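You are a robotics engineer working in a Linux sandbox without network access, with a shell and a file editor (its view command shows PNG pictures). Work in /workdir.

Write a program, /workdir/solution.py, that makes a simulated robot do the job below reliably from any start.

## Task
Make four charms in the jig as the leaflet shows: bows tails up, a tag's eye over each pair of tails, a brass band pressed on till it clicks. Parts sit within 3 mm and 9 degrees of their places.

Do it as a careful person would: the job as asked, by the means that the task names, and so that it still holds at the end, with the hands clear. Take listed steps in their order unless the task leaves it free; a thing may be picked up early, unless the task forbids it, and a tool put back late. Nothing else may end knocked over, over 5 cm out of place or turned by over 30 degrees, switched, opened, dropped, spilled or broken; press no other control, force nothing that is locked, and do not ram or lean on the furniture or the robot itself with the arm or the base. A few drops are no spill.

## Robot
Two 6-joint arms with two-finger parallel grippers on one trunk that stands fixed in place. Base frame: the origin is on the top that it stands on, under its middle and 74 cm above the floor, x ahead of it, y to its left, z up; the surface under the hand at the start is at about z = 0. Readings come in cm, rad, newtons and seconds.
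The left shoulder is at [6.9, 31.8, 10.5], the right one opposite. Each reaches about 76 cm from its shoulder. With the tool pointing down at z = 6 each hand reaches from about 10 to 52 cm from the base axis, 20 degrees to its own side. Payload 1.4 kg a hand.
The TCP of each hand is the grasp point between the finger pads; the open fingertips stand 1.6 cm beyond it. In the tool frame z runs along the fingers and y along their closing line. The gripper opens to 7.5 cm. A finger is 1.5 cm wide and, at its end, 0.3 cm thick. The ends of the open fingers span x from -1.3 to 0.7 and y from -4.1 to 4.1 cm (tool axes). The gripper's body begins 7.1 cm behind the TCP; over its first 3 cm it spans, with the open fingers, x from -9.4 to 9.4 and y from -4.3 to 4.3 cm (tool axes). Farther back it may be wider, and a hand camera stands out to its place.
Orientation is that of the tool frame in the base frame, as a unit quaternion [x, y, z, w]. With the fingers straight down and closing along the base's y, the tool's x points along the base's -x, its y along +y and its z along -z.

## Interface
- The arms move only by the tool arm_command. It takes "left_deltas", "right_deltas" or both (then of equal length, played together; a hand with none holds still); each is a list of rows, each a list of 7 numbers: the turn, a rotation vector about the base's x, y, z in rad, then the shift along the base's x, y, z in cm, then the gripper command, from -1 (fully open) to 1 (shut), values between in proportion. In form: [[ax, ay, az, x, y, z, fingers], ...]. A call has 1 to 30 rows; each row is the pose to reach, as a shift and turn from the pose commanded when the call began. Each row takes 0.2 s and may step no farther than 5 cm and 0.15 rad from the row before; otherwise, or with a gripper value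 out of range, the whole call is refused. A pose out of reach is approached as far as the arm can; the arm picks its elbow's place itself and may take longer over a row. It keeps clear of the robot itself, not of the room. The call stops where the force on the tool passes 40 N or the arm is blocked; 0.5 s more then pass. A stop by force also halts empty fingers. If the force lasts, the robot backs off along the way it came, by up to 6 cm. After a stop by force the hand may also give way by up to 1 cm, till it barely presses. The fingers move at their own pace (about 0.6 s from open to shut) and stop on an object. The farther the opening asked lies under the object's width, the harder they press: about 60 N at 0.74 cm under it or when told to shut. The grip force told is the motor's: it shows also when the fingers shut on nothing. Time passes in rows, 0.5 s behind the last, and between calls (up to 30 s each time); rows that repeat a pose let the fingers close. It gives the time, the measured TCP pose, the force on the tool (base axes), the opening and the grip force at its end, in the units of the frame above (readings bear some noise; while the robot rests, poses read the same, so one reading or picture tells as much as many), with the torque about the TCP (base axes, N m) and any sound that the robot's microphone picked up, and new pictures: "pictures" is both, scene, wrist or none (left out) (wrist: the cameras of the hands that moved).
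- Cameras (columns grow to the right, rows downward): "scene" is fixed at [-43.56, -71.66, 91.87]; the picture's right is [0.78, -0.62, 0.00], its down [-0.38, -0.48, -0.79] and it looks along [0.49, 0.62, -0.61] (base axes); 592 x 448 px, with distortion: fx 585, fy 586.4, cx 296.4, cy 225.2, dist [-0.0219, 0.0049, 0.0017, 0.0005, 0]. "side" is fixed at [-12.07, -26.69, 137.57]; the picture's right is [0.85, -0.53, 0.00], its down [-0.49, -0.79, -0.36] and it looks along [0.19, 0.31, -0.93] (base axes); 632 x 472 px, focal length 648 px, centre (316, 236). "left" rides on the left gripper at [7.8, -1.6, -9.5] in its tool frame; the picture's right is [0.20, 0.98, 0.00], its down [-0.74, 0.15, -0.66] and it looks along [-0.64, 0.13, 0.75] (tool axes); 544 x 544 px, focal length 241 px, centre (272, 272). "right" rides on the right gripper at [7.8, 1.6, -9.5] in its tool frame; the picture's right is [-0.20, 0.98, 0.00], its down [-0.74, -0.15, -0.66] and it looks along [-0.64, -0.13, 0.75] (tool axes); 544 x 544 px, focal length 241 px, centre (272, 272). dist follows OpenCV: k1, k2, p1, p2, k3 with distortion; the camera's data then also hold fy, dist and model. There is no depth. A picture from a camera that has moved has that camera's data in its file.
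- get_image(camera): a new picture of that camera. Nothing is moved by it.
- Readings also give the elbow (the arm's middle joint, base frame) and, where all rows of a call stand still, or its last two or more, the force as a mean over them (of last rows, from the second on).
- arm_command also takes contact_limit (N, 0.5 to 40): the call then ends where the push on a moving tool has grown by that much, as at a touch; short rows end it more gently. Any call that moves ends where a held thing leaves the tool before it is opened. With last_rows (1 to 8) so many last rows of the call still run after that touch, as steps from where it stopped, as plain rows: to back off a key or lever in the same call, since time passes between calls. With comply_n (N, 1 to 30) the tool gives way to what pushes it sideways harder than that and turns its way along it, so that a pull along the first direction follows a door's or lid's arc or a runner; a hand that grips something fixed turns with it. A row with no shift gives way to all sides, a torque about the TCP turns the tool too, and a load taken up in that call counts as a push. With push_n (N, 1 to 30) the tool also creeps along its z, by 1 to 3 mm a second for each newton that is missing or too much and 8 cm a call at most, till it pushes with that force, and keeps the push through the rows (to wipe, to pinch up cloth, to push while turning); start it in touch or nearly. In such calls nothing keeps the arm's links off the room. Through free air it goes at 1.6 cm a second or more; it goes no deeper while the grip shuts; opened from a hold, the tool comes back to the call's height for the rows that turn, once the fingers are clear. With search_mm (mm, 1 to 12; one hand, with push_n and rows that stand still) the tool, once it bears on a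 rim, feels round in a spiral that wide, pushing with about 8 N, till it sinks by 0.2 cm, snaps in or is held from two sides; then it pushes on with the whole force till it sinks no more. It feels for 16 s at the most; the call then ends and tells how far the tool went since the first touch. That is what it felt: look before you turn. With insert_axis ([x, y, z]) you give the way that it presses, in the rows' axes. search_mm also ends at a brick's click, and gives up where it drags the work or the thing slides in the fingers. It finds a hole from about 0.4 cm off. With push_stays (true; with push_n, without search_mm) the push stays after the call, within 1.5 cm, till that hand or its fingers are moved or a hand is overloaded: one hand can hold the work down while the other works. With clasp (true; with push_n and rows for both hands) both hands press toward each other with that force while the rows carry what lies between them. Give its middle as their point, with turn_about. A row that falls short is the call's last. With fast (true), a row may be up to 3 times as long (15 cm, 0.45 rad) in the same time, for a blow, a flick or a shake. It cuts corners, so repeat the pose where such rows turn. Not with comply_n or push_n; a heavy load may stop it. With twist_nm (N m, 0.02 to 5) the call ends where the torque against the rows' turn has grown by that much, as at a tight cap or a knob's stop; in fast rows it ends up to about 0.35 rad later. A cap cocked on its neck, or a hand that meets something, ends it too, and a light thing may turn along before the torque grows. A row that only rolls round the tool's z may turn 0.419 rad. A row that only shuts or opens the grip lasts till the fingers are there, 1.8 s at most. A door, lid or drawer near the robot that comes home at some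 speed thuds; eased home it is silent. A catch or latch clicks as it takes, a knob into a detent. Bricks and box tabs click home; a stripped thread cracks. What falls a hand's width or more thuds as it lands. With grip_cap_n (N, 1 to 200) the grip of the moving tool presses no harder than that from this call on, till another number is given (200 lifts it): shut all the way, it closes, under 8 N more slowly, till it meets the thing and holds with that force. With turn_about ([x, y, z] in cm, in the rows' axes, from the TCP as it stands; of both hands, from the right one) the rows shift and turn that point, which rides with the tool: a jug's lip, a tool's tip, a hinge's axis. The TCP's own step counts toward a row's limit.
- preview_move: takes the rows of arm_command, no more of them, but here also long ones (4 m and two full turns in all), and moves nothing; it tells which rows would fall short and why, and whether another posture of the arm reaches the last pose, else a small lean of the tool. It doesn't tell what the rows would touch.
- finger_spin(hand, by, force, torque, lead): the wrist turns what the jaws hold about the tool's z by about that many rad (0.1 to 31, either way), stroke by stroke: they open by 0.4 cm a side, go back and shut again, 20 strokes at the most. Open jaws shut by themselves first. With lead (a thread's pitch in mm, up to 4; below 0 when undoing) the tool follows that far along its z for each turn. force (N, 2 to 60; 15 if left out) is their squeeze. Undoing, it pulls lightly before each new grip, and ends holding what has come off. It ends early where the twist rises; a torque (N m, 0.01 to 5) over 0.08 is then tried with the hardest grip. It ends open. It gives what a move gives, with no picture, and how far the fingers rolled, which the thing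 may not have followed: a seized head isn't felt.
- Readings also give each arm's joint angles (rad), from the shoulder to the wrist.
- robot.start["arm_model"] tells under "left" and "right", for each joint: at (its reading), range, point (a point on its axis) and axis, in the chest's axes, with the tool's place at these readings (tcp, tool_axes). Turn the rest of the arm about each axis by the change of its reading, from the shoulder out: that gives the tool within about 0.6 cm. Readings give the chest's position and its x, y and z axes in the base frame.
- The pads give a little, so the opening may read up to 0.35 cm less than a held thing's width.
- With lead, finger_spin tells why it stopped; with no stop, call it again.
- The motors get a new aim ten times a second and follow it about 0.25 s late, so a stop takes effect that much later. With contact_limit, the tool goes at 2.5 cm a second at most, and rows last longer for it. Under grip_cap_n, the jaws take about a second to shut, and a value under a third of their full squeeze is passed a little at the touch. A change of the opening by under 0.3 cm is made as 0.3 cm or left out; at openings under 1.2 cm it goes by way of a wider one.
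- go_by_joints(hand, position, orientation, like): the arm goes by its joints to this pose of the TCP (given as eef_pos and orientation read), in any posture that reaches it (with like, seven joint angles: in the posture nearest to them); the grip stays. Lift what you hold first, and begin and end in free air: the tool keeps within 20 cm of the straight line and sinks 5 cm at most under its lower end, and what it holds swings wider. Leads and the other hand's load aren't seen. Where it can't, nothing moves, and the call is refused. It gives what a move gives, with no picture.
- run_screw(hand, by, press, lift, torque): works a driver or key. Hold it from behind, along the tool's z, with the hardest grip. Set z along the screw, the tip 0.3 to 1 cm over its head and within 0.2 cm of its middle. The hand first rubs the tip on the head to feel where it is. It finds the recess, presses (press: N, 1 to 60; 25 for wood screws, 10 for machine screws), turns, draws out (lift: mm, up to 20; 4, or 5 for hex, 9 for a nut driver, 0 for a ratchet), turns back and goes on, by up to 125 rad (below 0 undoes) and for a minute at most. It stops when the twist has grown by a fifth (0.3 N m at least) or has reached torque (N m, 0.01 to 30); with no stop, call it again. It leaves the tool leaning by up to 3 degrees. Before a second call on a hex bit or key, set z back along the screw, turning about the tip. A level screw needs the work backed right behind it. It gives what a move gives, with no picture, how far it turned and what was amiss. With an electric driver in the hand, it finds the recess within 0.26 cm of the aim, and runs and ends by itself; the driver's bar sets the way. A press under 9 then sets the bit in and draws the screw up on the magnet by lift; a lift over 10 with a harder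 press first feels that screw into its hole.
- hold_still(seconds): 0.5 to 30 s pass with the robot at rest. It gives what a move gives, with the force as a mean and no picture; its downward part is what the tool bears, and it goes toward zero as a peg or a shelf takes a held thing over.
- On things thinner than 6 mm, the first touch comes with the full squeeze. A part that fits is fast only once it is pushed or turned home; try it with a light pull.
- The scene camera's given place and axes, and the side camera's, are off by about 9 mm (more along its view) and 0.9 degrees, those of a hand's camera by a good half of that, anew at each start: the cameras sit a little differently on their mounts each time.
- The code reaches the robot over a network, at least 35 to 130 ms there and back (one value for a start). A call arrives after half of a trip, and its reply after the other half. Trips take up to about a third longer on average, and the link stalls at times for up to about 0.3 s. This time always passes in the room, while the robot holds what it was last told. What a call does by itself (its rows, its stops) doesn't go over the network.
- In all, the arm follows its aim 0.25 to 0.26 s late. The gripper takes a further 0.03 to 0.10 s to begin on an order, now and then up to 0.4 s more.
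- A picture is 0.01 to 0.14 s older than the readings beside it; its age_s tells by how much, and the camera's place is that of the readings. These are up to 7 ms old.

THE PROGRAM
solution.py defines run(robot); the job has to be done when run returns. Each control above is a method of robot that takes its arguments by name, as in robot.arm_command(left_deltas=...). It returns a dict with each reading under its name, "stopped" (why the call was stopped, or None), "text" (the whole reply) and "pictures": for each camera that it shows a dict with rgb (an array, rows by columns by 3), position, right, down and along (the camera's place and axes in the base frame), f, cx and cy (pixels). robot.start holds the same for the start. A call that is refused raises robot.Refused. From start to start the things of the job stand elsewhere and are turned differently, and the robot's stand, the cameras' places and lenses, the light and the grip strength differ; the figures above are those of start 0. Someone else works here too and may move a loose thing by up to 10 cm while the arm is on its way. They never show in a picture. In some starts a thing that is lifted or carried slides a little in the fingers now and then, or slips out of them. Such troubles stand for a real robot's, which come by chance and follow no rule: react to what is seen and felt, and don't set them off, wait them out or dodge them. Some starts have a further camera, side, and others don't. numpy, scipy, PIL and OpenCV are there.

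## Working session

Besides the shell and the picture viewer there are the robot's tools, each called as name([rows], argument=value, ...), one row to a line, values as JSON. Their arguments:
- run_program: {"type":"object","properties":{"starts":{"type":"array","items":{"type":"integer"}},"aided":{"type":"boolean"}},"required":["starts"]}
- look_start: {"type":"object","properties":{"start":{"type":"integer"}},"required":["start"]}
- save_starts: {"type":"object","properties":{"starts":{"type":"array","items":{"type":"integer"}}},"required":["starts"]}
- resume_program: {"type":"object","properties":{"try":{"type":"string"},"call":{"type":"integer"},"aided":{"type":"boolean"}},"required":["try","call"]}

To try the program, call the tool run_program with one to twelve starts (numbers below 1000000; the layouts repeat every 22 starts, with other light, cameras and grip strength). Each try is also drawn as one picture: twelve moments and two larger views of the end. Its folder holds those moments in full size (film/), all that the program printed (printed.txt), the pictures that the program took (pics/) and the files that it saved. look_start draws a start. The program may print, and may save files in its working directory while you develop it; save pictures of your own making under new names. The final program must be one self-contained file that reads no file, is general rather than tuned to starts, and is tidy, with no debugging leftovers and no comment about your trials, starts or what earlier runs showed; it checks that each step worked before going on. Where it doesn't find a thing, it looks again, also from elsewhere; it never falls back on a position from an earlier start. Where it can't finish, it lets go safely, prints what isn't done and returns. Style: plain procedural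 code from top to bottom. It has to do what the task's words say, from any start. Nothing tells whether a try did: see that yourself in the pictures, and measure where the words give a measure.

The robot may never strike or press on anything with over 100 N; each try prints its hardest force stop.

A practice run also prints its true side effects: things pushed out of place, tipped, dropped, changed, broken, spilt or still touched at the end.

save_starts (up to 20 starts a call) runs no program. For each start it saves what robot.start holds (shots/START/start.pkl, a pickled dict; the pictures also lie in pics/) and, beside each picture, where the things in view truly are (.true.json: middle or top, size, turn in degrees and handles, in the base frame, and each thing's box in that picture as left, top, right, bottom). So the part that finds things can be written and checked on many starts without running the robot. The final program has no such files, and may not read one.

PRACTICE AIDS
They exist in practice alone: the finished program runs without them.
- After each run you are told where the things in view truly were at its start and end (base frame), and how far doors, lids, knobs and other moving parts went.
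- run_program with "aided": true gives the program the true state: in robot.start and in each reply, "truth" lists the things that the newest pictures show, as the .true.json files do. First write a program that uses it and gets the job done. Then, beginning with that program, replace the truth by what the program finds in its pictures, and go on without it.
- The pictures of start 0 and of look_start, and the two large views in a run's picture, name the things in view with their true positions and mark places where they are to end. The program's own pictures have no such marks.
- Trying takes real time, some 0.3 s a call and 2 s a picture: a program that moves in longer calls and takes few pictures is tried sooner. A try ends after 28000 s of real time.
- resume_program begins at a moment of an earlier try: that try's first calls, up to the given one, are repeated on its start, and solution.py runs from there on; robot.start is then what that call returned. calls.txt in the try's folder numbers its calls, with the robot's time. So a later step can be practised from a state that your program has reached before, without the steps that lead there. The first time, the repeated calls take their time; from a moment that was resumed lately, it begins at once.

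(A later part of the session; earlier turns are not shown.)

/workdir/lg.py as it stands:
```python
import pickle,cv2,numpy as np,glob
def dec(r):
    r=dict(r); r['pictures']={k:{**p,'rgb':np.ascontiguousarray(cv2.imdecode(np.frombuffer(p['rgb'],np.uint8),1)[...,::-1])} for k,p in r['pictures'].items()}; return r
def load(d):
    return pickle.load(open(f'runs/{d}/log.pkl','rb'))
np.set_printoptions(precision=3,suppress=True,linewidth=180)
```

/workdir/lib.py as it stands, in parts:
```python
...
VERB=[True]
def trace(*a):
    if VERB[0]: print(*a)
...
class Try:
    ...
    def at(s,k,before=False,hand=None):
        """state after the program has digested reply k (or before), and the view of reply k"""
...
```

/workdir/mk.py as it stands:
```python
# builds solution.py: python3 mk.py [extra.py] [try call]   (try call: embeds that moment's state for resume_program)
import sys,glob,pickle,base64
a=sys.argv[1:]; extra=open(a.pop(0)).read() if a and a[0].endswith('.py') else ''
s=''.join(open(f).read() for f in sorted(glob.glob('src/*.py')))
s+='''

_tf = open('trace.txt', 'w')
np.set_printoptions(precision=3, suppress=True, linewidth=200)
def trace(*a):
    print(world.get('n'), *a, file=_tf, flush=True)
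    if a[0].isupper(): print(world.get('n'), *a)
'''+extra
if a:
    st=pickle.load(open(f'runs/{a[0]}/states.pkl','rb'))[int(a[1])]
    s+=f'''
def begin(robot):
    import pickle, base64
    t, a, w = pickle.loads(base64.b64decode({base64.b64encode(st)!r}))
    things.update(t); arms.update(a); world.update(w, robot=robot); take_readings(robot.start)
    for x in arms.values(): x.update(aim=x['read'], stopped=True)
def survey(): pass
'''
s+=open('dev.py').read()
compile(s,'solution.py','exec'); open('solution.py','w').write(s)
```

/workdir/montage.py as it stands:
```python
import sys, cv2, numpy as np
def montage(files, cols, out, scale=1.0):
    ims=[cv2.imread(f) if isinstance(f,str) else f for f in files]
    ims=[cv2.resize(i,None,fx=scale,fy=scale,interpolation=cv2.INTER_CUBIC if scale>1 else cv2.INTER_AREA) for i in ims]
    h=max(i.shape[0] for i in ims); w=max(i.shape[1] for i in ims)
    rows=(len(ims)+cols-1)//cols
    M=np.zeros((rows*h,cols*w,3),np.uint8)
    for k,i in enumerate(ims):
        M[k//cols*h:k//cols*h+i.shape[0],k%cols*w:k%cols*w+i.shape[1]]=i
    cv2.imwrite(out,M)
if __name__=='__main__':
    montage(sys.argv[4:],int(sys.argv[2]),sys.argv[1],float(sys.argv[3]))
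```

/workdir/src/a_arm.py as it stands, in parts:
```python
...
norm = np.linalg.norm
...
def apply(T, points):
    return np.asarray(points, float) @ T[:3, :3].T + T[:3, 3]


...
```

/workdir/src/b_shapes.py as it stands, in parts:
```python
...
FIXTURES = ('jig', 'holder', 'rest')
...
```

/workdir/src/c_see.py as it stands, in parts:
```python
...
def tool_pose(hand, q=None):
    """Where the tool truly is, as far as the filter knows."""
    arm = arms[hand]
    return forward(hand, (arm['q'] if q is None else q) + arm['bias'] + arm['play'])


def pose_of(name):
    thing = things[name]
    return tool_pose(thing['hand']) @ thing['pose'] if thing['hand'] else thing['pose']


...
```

View /workdir/v/a.png

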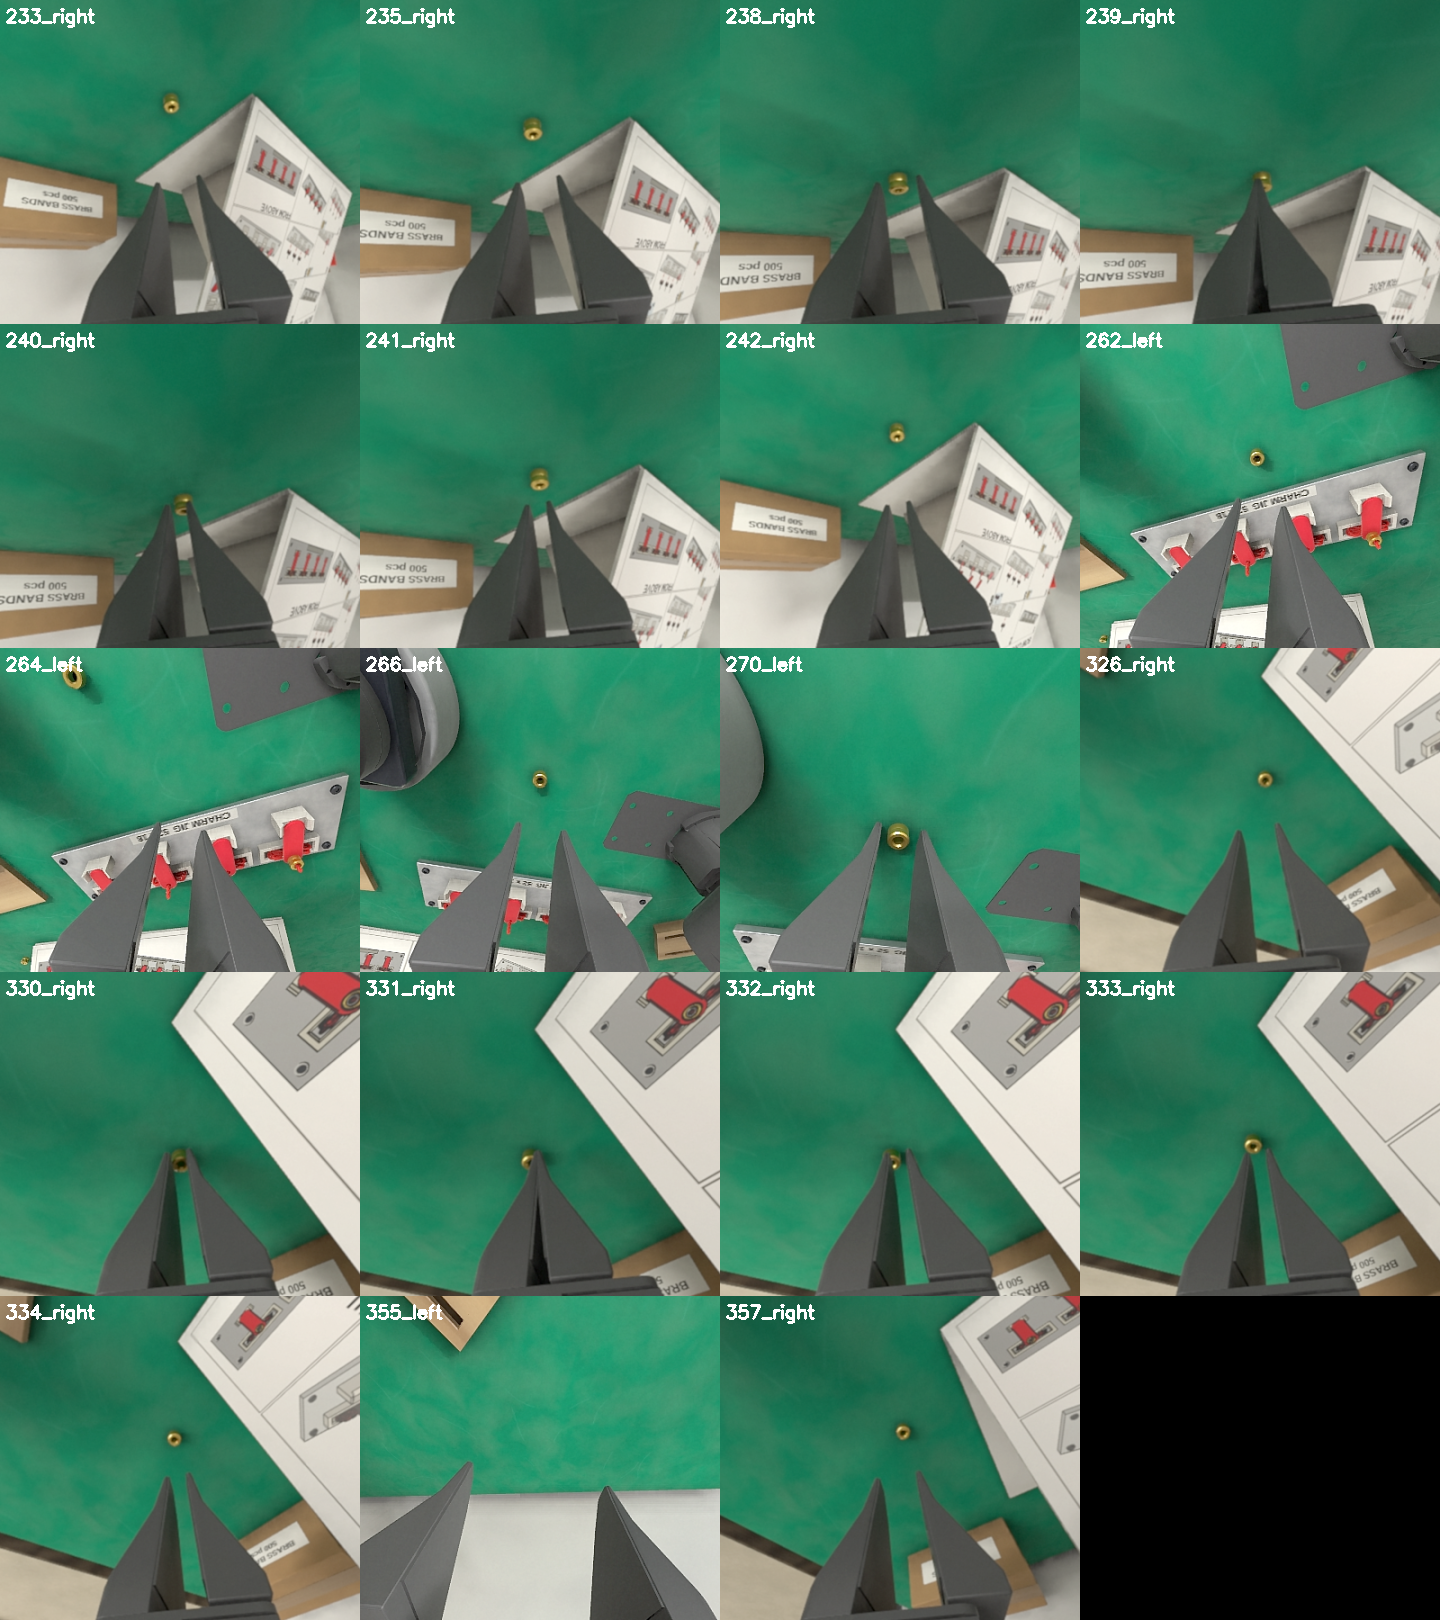

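View /workdir/v/b.png

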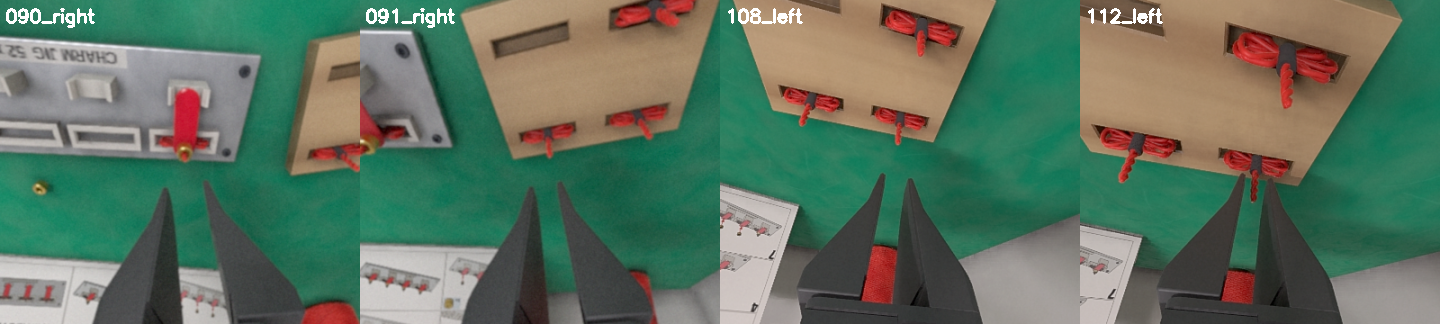

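```bash
cd /workdir; cat > g47.py <<'E'
# true place of the held band in the tool frame (tool as estimated over the jig) minus the believed one
from lib import *
import glob,sys
VERB[0]=False; rows=[]
for d in sorted(sum((glob.glob(f'runs/{r}_*') for r in sys.argv[1:]),[])):
    T=Try(d[5:]); lines=[l.split() for l in open(d+'/trace.txt')]; last=None
    for i,w in enumerate(lines):
        if w[1]=='miss': last=' '.join(w)
        if w[1]=='closed' and w[2]=='band': kc=int(w[0]); fx=[f for f in FIXTURES if f in last]; 
        if w[1]=='down' and w[2]=='band' and w[4]=='1.6':
            k=int(w[0])-2; name='band '+w[3]; v=T.at(k); h=v['hand']; r=T.L[k][2]
            c=[np.array(t['centre']) for t in r.get('truth',[]) if 'crimp band' in t['name'] and 'box' not in t['name']]
            P=apply(pose_of(name),(0,0,.5)); c=[x for x in c if norm(x-P)<1.5]
            if not c: continue
            e=c[0]-P; T.at(kc); rows.append((e[2],len(fx),d[5:],kc,h,tool_pose(h)[:3,3].round(1),round(tool_pose(h)[2,2],2)))
E_=np.array([r[:2] for r in rows])
for m,n in((E_[:,1]==0,'no fixture'),(E_[:,1]>0,'fixture')): print(n,m.sum(),E_[m,0].mean().round(3),E_[m,0].std().round(3),np.sort(E_[m,0]).round(2)[[0,1,2,-3,-2,-1]])
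for r in sorted(rows,key=lambda r:r[0])[:8]: print(round(r[0],2),*r[1:])
E
python3 g47.py 024 026 030 033 2>&1 | tail -12 | cut -c1-200
```

```text
no fixture 62 -0.002 0.126 [-0.37 -0.26 -0.22  0.21  0.22  0.23]
fixture 85 0.015 0.081 [-0.26 -0.19 -0.17  0.16  0.22  0.24]
-0.37 0 024_start115 240 right [ 50.2 -24.6   2. ] -0.99
-0.26 1 026_start130 58 left [41.3 17.1  1.9] -1.0
-0.26 0 024_start119 253 right [ 35.5 -23.2   2. ] -1.0
-0.22 0 024_start110 54 left [38.6 13.7  2. ] -1.0
-0.21 0 024_start120 245 left [ 25.6 -18.6   2. ] -0.94
-0.19 0 030_start145 263 right [ 41.7 -12.9   2.1] -0.98
-0.19 1 026_start124 272 left [29.3 12.8  1.9] -1.0
-0.18 0 030_start140 244 right [ 35.1 -18.7   1.9] -1.0
```

```bash
cd /workdir; python3 mk.py
```

```text
(no output)
```

run_program(starts=[163,160], aided=true)

```text
start 163: the program ran to its end; ended at 467 s after 327 calls; force stops 0; side effects: none; picture: runs/035_start163/film.png
truly, at the start (base frame, cm): stiff-tailed bow middle [18.4, 44.8, 2.8], turned -56.0 degrees; blank tag middle [12.6, -8.6, 2.0], turned 3.0 degrees; stiff-tailed bow middle [22.4, 38.8, 2.8], turned -56.0 degrees; blank tag middle [12.8, -13.0, 2.0], turned 3.0 degrees; stiff-tailed bow middle [23.7, 48.3, 2.8], turned -56.0 degrees; blank tag middle [13.1, -17.4, 2.0], turned 3.0 degrees; stiff-tailed bow middle [27.7, 42.4, 2.8], turned -56.0 degrees; blank tag middle [13.3, -21.8, 2.0], turned 3.0 degrees; brass crimp band middle [5.1, -14.2, 0.5], turned 91.0 degrees; brass crimp band middle [11.8, 16.1, 0.5], turned 12.0 degrees; brass crimp band middle [29.4, 16.6, 0.5], turned -149.0 degrees; brass crimp band middle [36.5, -23.0, 0.5], turned 30.0 degrees; bow holder middle [23.0, 43.6, 0.8], turned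 -56.0 degrees; box of crimp bands middle [58.6, -29.0, 4.0], turned -96.0 degrees; leaflet middle [44.1, 2.7, 13.3], turned -97.0 degrees; tag rest middle [16.0, -15.0, 0.9], turned -87.0 degrees
truly, at the end (base frame, cm): stiff-tailed bow middle [21.9, 5.2, 2.8], turned -90.0 degrees; blank tag middle [20.1, 24.9, 2.8], turned 0.0 degrees; stiff-tailed bow middle [21.9, 18.2, 2.8], turned -90.0 degrees; blank tag middle [20.1, 18.3, 2.8], turned 0.0 degrees; stiff-tailed bow middle [21.9, 11.8, 2.8], turned -90.0 degrees; blank tag middle [20.0, 11.8, 2.8], turned 0.0 degrees; stiff-tailed bow middle [21.9, 24.8, 2.8], turned -90.0 degrees; blank tag middle [20.1, 5.2, 2.8], turned 0.0 degrees; brass crimp band middle [21.9, 11.8, 3.5], turned 35.0 degrees; brass crimp band middle [21.9, 18.2, 3.5], turned 25.0 degrees; brass crimp band middle [21.9, 24.8, 3.5], turned -111.0 degrees; brass crimp band middle [21.9, 5.2, 3.5], turned 127.0 degrees; bow holder middle [23.0, 43.6, 0.8], turned -56.0 degrees; tag rest middle [16.0, -15.0, 0.9], turned -87.0 degrees; dish middle [22.1, -86.0, 1.3], turned 0.0 degrees
188 TROUBLE band 1 the fingers missed the band
268 TROUBLE band 3 the fingers missed the band
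302 BLOCKED band 17 1.6 [-0.031 -0.051  0.688] 0.0 0.0
calls 328 real 1663 cpu 44

start 160: the program ran to its end; ended at 374 s after 277 calls; force stops 0; side effects: none; picture: runs/035_start160/film.png
truly, at the start (base frame, cm): stiff-tailed bow middle [19.3, 14.3, 2.8], turned -77.0 degrees; blank tag middle [16.8, -39.2, 2.0], turned -20.0 degrees; stiff-tailed bow middle [20.8, 7.3, 2.8], turned -77.0 degrees; blank tag middle [15.4, -43.4, 2.0], turned -20.0 degrees; stiff-tailed bow middle [25.5, 15.7, 2.8], turned -77.0 degrees; blank tag middle [13.9, -47.5, 2.0], turned -20.0 degrees; stiff-tailed bow middle [27.1, 8.7, 2.8], turned -77.0 degrees; blank tag middle [12.4, -51.6, 2.0], turned -20.0 degrees; brass crimp band middle [17.8, -64.0, 0.5], turned 11.0 degrees; brass crimp band middle [39.2, -43.9, 0.5], turned -9.0 degrees; brass crimp band middle [33.2, -16.5, 0.5], turned -9.0 degrees; brass crimp band middle [33.2, -19.7, 0.5], turned 120.0 degrees; leaflet middle [57.1, -14.0, 13.3], turned -96.0 degrees; red cord cone middle [63.6, 27.0, 8.4], turned -90.0 degrees; bow holder middle [23.2, 11.5, 0.8], turned -77.0 degrees; tag rest middle [17.4, -46.4, 0.9], turned -110.0 degrees
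truly, at the end (base frame, cm): stiff-tailed bow middle [26.9, -18.3, 2.8], turned -90.0 degrees; blank tag middle [25.0, -24.9, 2.8], turned 0.0 degrees; stiff-tailed bow middle [26.9, -5.1, 2.8], turned -90.0 degrees; blank tag middle [25.0, -5.1, 2.8], turned 0.0 degrees; stiff-tailed bow middle [26.9, -24.9, 2.8], turned -90.0 degrees; blank tag middle [25.0, -11.7, 2.8], turned 0.0 degrees; stiff-tailed bow middle [26.9, -11.7, 2.8], turned -90.0 degrees; blank tag middle [25.1, -18.3, 2.8], turned 0.0 degrees; brass crimp band middle [26.9, -24.9, 3.5], turned 100.0 degrees; brass crimp band middle [26.9, -18.3, 3.5], turned 37.0 degrees; brass crimp band middle [26.9, -5.1, 3.5], turned -24.0 degrees; brass crimp band middle [26.9, -11.7, 3.5], turned 124.0 degrees; tag rest middle [17.4, -46.4, 0.9], turned -110.0 degrees; bow holder middle [23.1, 11.5, 0.8], turned -77.0 degrees; red cord cone middle [63.6, 27.0, 8.4], turned -90.0 degrees
95 SLID -6.500029374119355 1.1102230246251565e-16
99 BLOCKED bow 1 0.3 [0.041 0.093 0.576] -0.0 -0.0
106 BLOCKED bow 1 0.3 [-0.001  0.141  0.577] -0.0 -0.0
112 BLOCKED bow 1 0.3 [ 0.07  -0.009  0.594] -0.0 -0.0
117 BLOCKED bow 1 0.3 [-0.016  0.009  0.589] -0.0 -0.0
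140 SLID -6.999916169464261 1.1102230246251565e-16
calls 278 real 1416 cpu 41
```

```bash
cd /workdir && ls && ls runs | tail -20 && diff -r src old/src_034 && echo same && wc -l old/solution_034_final.py solution.py
```

```text
ba1.py
ba3.py
cu.py
dev.py
ef.py
ev.py
evt.py
exp_head.py
exp_plan.py
final.py
g1.py
g10.py
g11.py
g12.py
g13.py
g14.py
g15.py
g16.py
g17.py
g18.py
g19.py
g2.py
g20.py
g21.py
g22.py
g23.py
g24.py
g25.py
g26.py
g27.py
g28.py
g29.py
g3.py
g30.py
g31.py
g32.py
g33.py
g34.py
g35.py
g36.py
g37.py
g38.py
g39.py
g4.py
g40.py
g41.py
g42.py
g43.py
g44.py
g45.py
g46.py
g47.py
g5.py
g6.py
g7.py
g8.py
g9.py
geo.py
jf.py
jl.py
kin2.py
km.py
lay.py
lg.py
lib.py
mc.py
mk.py
montage.py
old
pics
pr.py
ps.py
replay.py
runs
seg.py
shots
sl.py
solution.py
src
start0
t1.py
t10.py
t11.py
t12.py
t13.py
t2.py
t3.py
t4.py
t5.py
t6.py
t7.py
t8.py
t9.py
tru.py
tx.py
v
ver.py
x1.py
x2.py
x3.py
x4.py
x5.py
x6.py
x_drop.py
x_drop2.py
x_prev.py
032_start153
032_start154
032_start155
032_start156
032_start157
033_start157
034_start158
034_start159
034_start160
034_start161
034_start162
034_start163
034_start164
034_start165
034_start166
034_start167
034_start168
034_start169
035_start160
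035_start163
same
  1827 old/solution_034_final.py
  1888 solution.py
  3715 total
```

```bash
cd /workdir && cp old/solution_034_final.py solution.py && cat src/a_arm.py
```

```text
"""Makes four bow charms in the jig: bow, tag, brass band, in the leaflet's order.

Lengths are in cm and angles in rad; a pose is a 4 x 4 matrix. The hand cameras
match the edges of known shapes, and one Kalman filter turns these matches into
the places of the things and the errors of the arms' joints.
"""
import cv2
import numpy as np
from scipy.spatial.transform import Rotation

HANDS = ('left', 'right')
SIDE = {'left': 1, 'right': -1}
DEG = np.pi / 180
EYE = np.eye(4)
inv = np.linalg.inv
norm = np.linalg.norm

world = {}      # the robot, its last reply and the filter's covariance
arms = {}       # per hand: readings, command, joint errors, camera mount
things = {}     # per thing: kind, pose, and the hand that holds it, if any


# ---------------------------------------------------------------- poses

def shift(x=0.0, y=0.0, z=0.0):
    T = np.eye(4)
    T[:3, 3] = x, y, z
    return T


def turn(axis, angle):
    i, j = {'x': (1, 2), 'y': (2, 0), 'z': (0, 1)}[axis]
    T = np.eye(4)
    T[i, i] = T[j, j] = np.cos(angle)
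    T[j, i] = np.sin(angle)
    T[i, j] = -T[j, i]
    return T


def to_pose(v):
    """The pose with rotation vector v[:3] and position v[3:]."""
    T = shift(*v[3:])
    T[:3, :3] = cv2.Rodrigues(np.array(v[:3], float))[0]
    return T


def to_vector(T):
    return np.r_[Rotation.from_matrix(T[:3, :3]).as_rotvec(), T[:3, 3]]


def apply(T, points):
    return np.asarray(points, float) @ T[:3, :3].T + T[:3, 3]


def apart(a, b):
    return norm((a - b)[:2, 3])


def yaw_of(T):
    return np.arctan2(-T[0, 1], T[1, 1])


def downward(yaw=0.0, lean=0.0):
    """Fingers down; at yaw 0 the camera is on the robot's side, and lean > 0 lowers it."""
    return turn('z', yaw) @ turn('y', np.pi - lean)


# ---------------------------------------------------------------- arms

UPPER, FORE, BEND, DROP = 26.41, 25.22, 0.2402, 7.4
WRIST = np.array([-4.4, 0, -16.63])
LIMITS = np.array([[-2.5, 2.5], [-1.536, 2.059], [0.035, 3.054],
                   [-1.536, 1.536], [0.035, 3.107], [-2.059, 2.059]])


def base_of(hand):
    return np.array([6.0, 30.0 * SIDE[hand], 10.5])


def links(hand, q):
    """The frames of the shoulder, the elbow, the forearm's end and the tool."""
    shoulder = shift(*base_of(hand)) @ turn('z', q[0]) @ shift(x=2)
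    elbow = shoulder @ turn('y', q[1]) @ shift(z=UPPER)
    end = elbow @ turn('y', q[2] - BEND) @ shift(z=FORE)
    wrist = end @ turn('y', q[3] + BEND) @ shift(z=DROP)
    tool = wrist @ turn('x', q[4] - np.pi / 2) @ turn('z', q[5]) @ shift(*-WRIST)
    return shoulder, elbow, end, tool


def forward(hand, q):
    return links(hand, q)[3]


def joints(hand, T):
    """The joint angles for a tool pose; out of reach, those of the stretched arm."""
    w = apply(T, WRIST) - base_of(hand)
    swing = np.arctan2(w[1], w[0])
    M = turn('z', -swing) @ T
    pitch = np.arctan2(M[0, 2], M[2, 2]) % (2 * np.pi)
    r = np.hypot(w[0], w[1]) - 2 - DROP * np.sin(pitch)
    z = w[2] - DROP * np.cos(pitch)
    fold = np.arccos(np.clip((r * r + z * z - UPPER ** 2 - FORE ** 2) / (2 * UPPER * FORE), -1, 1))
    lift = np.arctan2(r, z) - np.arctan2(FORE * np.sin(fold), UPPER + FORE * np.cos(fold))
    return np.array([swing, lift, fold + BEND, pitch - lift - fold - BEND,
                     np.arccos(np.clip(M[1, 2], -1, 1)), np.arctan2(M[1, 0], M[1, 1])])


def within_limits(hand, q, spare):
    """The nearest joint angles that keep the motors that far from their ends."""
    bias = arms[hand]['bias']
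    return np.clip(q, LIMITS[:, 0] + bias + spare, LIMITS[:, 1] + bias - spare)


def spare_of(hand, q):
    """How far the joints are from their ends, and the elbow from being stretched."""
    read = q - arms[hand]['bias']
    return np.r_[read - LIMITS[:, 0], LIMITS[:, 1] - read, read[2] - BEND - 0.25]


def grip_for(gap):
    return float(np.clip(1 - gap / 3.76, -1, 1))


def require(condition, trouble):
    if not condition:
        raise RuntimeError(trouble)


def take_readings(reply):
    world['reply'] = reply
    world['clicked'] = world.get('clicked') or 'snap' in str(reply.get('heard'))
    for hand in HANDS:
        read = shift(*reply[hand + '_eef_pos'])
        read[:3, :3] = Rotation.from_quat(reply[hand + '_orientation']).as_matrix()
        arms[hand].update(read=read, q=joints(hand, read), gap=reply[hand + '_finger_gap'],
                          force=np.array(reply[hand + '_contact_force']))


def play(paths, may_stop=False, **options):
    """Sends each hand in paths through its list of poses, given in the motors' terms."""
    count = max(len(path) for path in paths.values())
    for first in range(0, count, 30):
        last = min(first + 30, count)
        rows = {}
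        for hand, path in paths.items():
            arm = arms[hand]
            part = [path[min(k, len(path) - 1)] for k in range(first, last)]
            rows[hand + '_deltas'] = [[*map(float, to_vector(T @ inv(arm['aim']))[:3]),
                                       *map(float, (T - arm['aim'])[:3, 3]), arm['grip']] for T in part]
            arm['aim'] = part[-1]
        wanted = {k: v for k, v in options.items() if k != 'pictures' or last == count}
        reply = world['robot'].arm_command(**rows, **wanted)
        take_readings(reply)
        if reply['stopped'] or 'out of reach' in reply['text']:
            for arm in arms.values():
                arm.update(aim=arm['read'], stopped=True)
            require(may_stop, 'the arm was stopped')
            break
    return reply


def renew_aim(hand):
    """Commands the present pose outright, as a stop leaves the command only roughly known."""
    reply = world['reply']
    arms[hand].update(aim=arms[hand]['read'], stopped=False)
    take_readings(world['robot'].go_by_joints(hand=hand, position=reply[hand + '_eef_pos'],
                                              orientation=reply[hand + '_orientation'],
                                              like=reply[hand + '_joint angles']))


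def joint_path(hand, stops, pace=1.0):
    """Rows that take the arm through these joint angles, easing in and out."""
    q = [joints(hand, arms[hand]['aim']), *(within_limits(hand, stop, 0.01) - arms[hand]['bias'] for stop in stops)]
    q = np.vstack([np.linspace(a, b, 25) for a, b in zip(q, q[1:])])
    poses = [forward(hand, row) for row in q]
    steps = [to_vector(inv(a) @ b) for a, b in zip(poses, poses[1:])]
    way = np.cumsum([0] + [max(norm(s[:3]) / 0.145, norm(s[3:]) / 4.8, 1e-9) / pace for s in steps])
    count = int(np.ceil(way[-1])) + 1
    speed = np.minimum(1, np.minimum(np.arange(count) + 0.5, np.arange(count)[::-1] + 0.5))
    marks = np.cumsum(speed) / speed.sum() * way[-1]
    return [forward(hand, [np.interp(m, way, column) for column in q.T]) for m in marks]


def line_path(hand, goal, step=2.0):
    """Rows that take the command straight to goal."""
    aim = arms[hand]['aim']
    v = to_vector(inv(aim) @ goal)
    count = int(np.ceil(max(norm(v[:3]) / 0.1, norm(v[3:]) / step, 1e-9)))
    return [aim @ to_pose(v * (k + 1) / count) for k in range(count)]


def polar(hand, swing, radius, height, lean=0.0):
    """The joint angles of a pose that faces away from the arm's base."""
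    T = shift(*base_of(hand)[:2], height) @ turn('z', swing) @ shift(x=radius) @ downward(0, lean)
    return within_limits(hand, joints(hand, T), 0.06)
```

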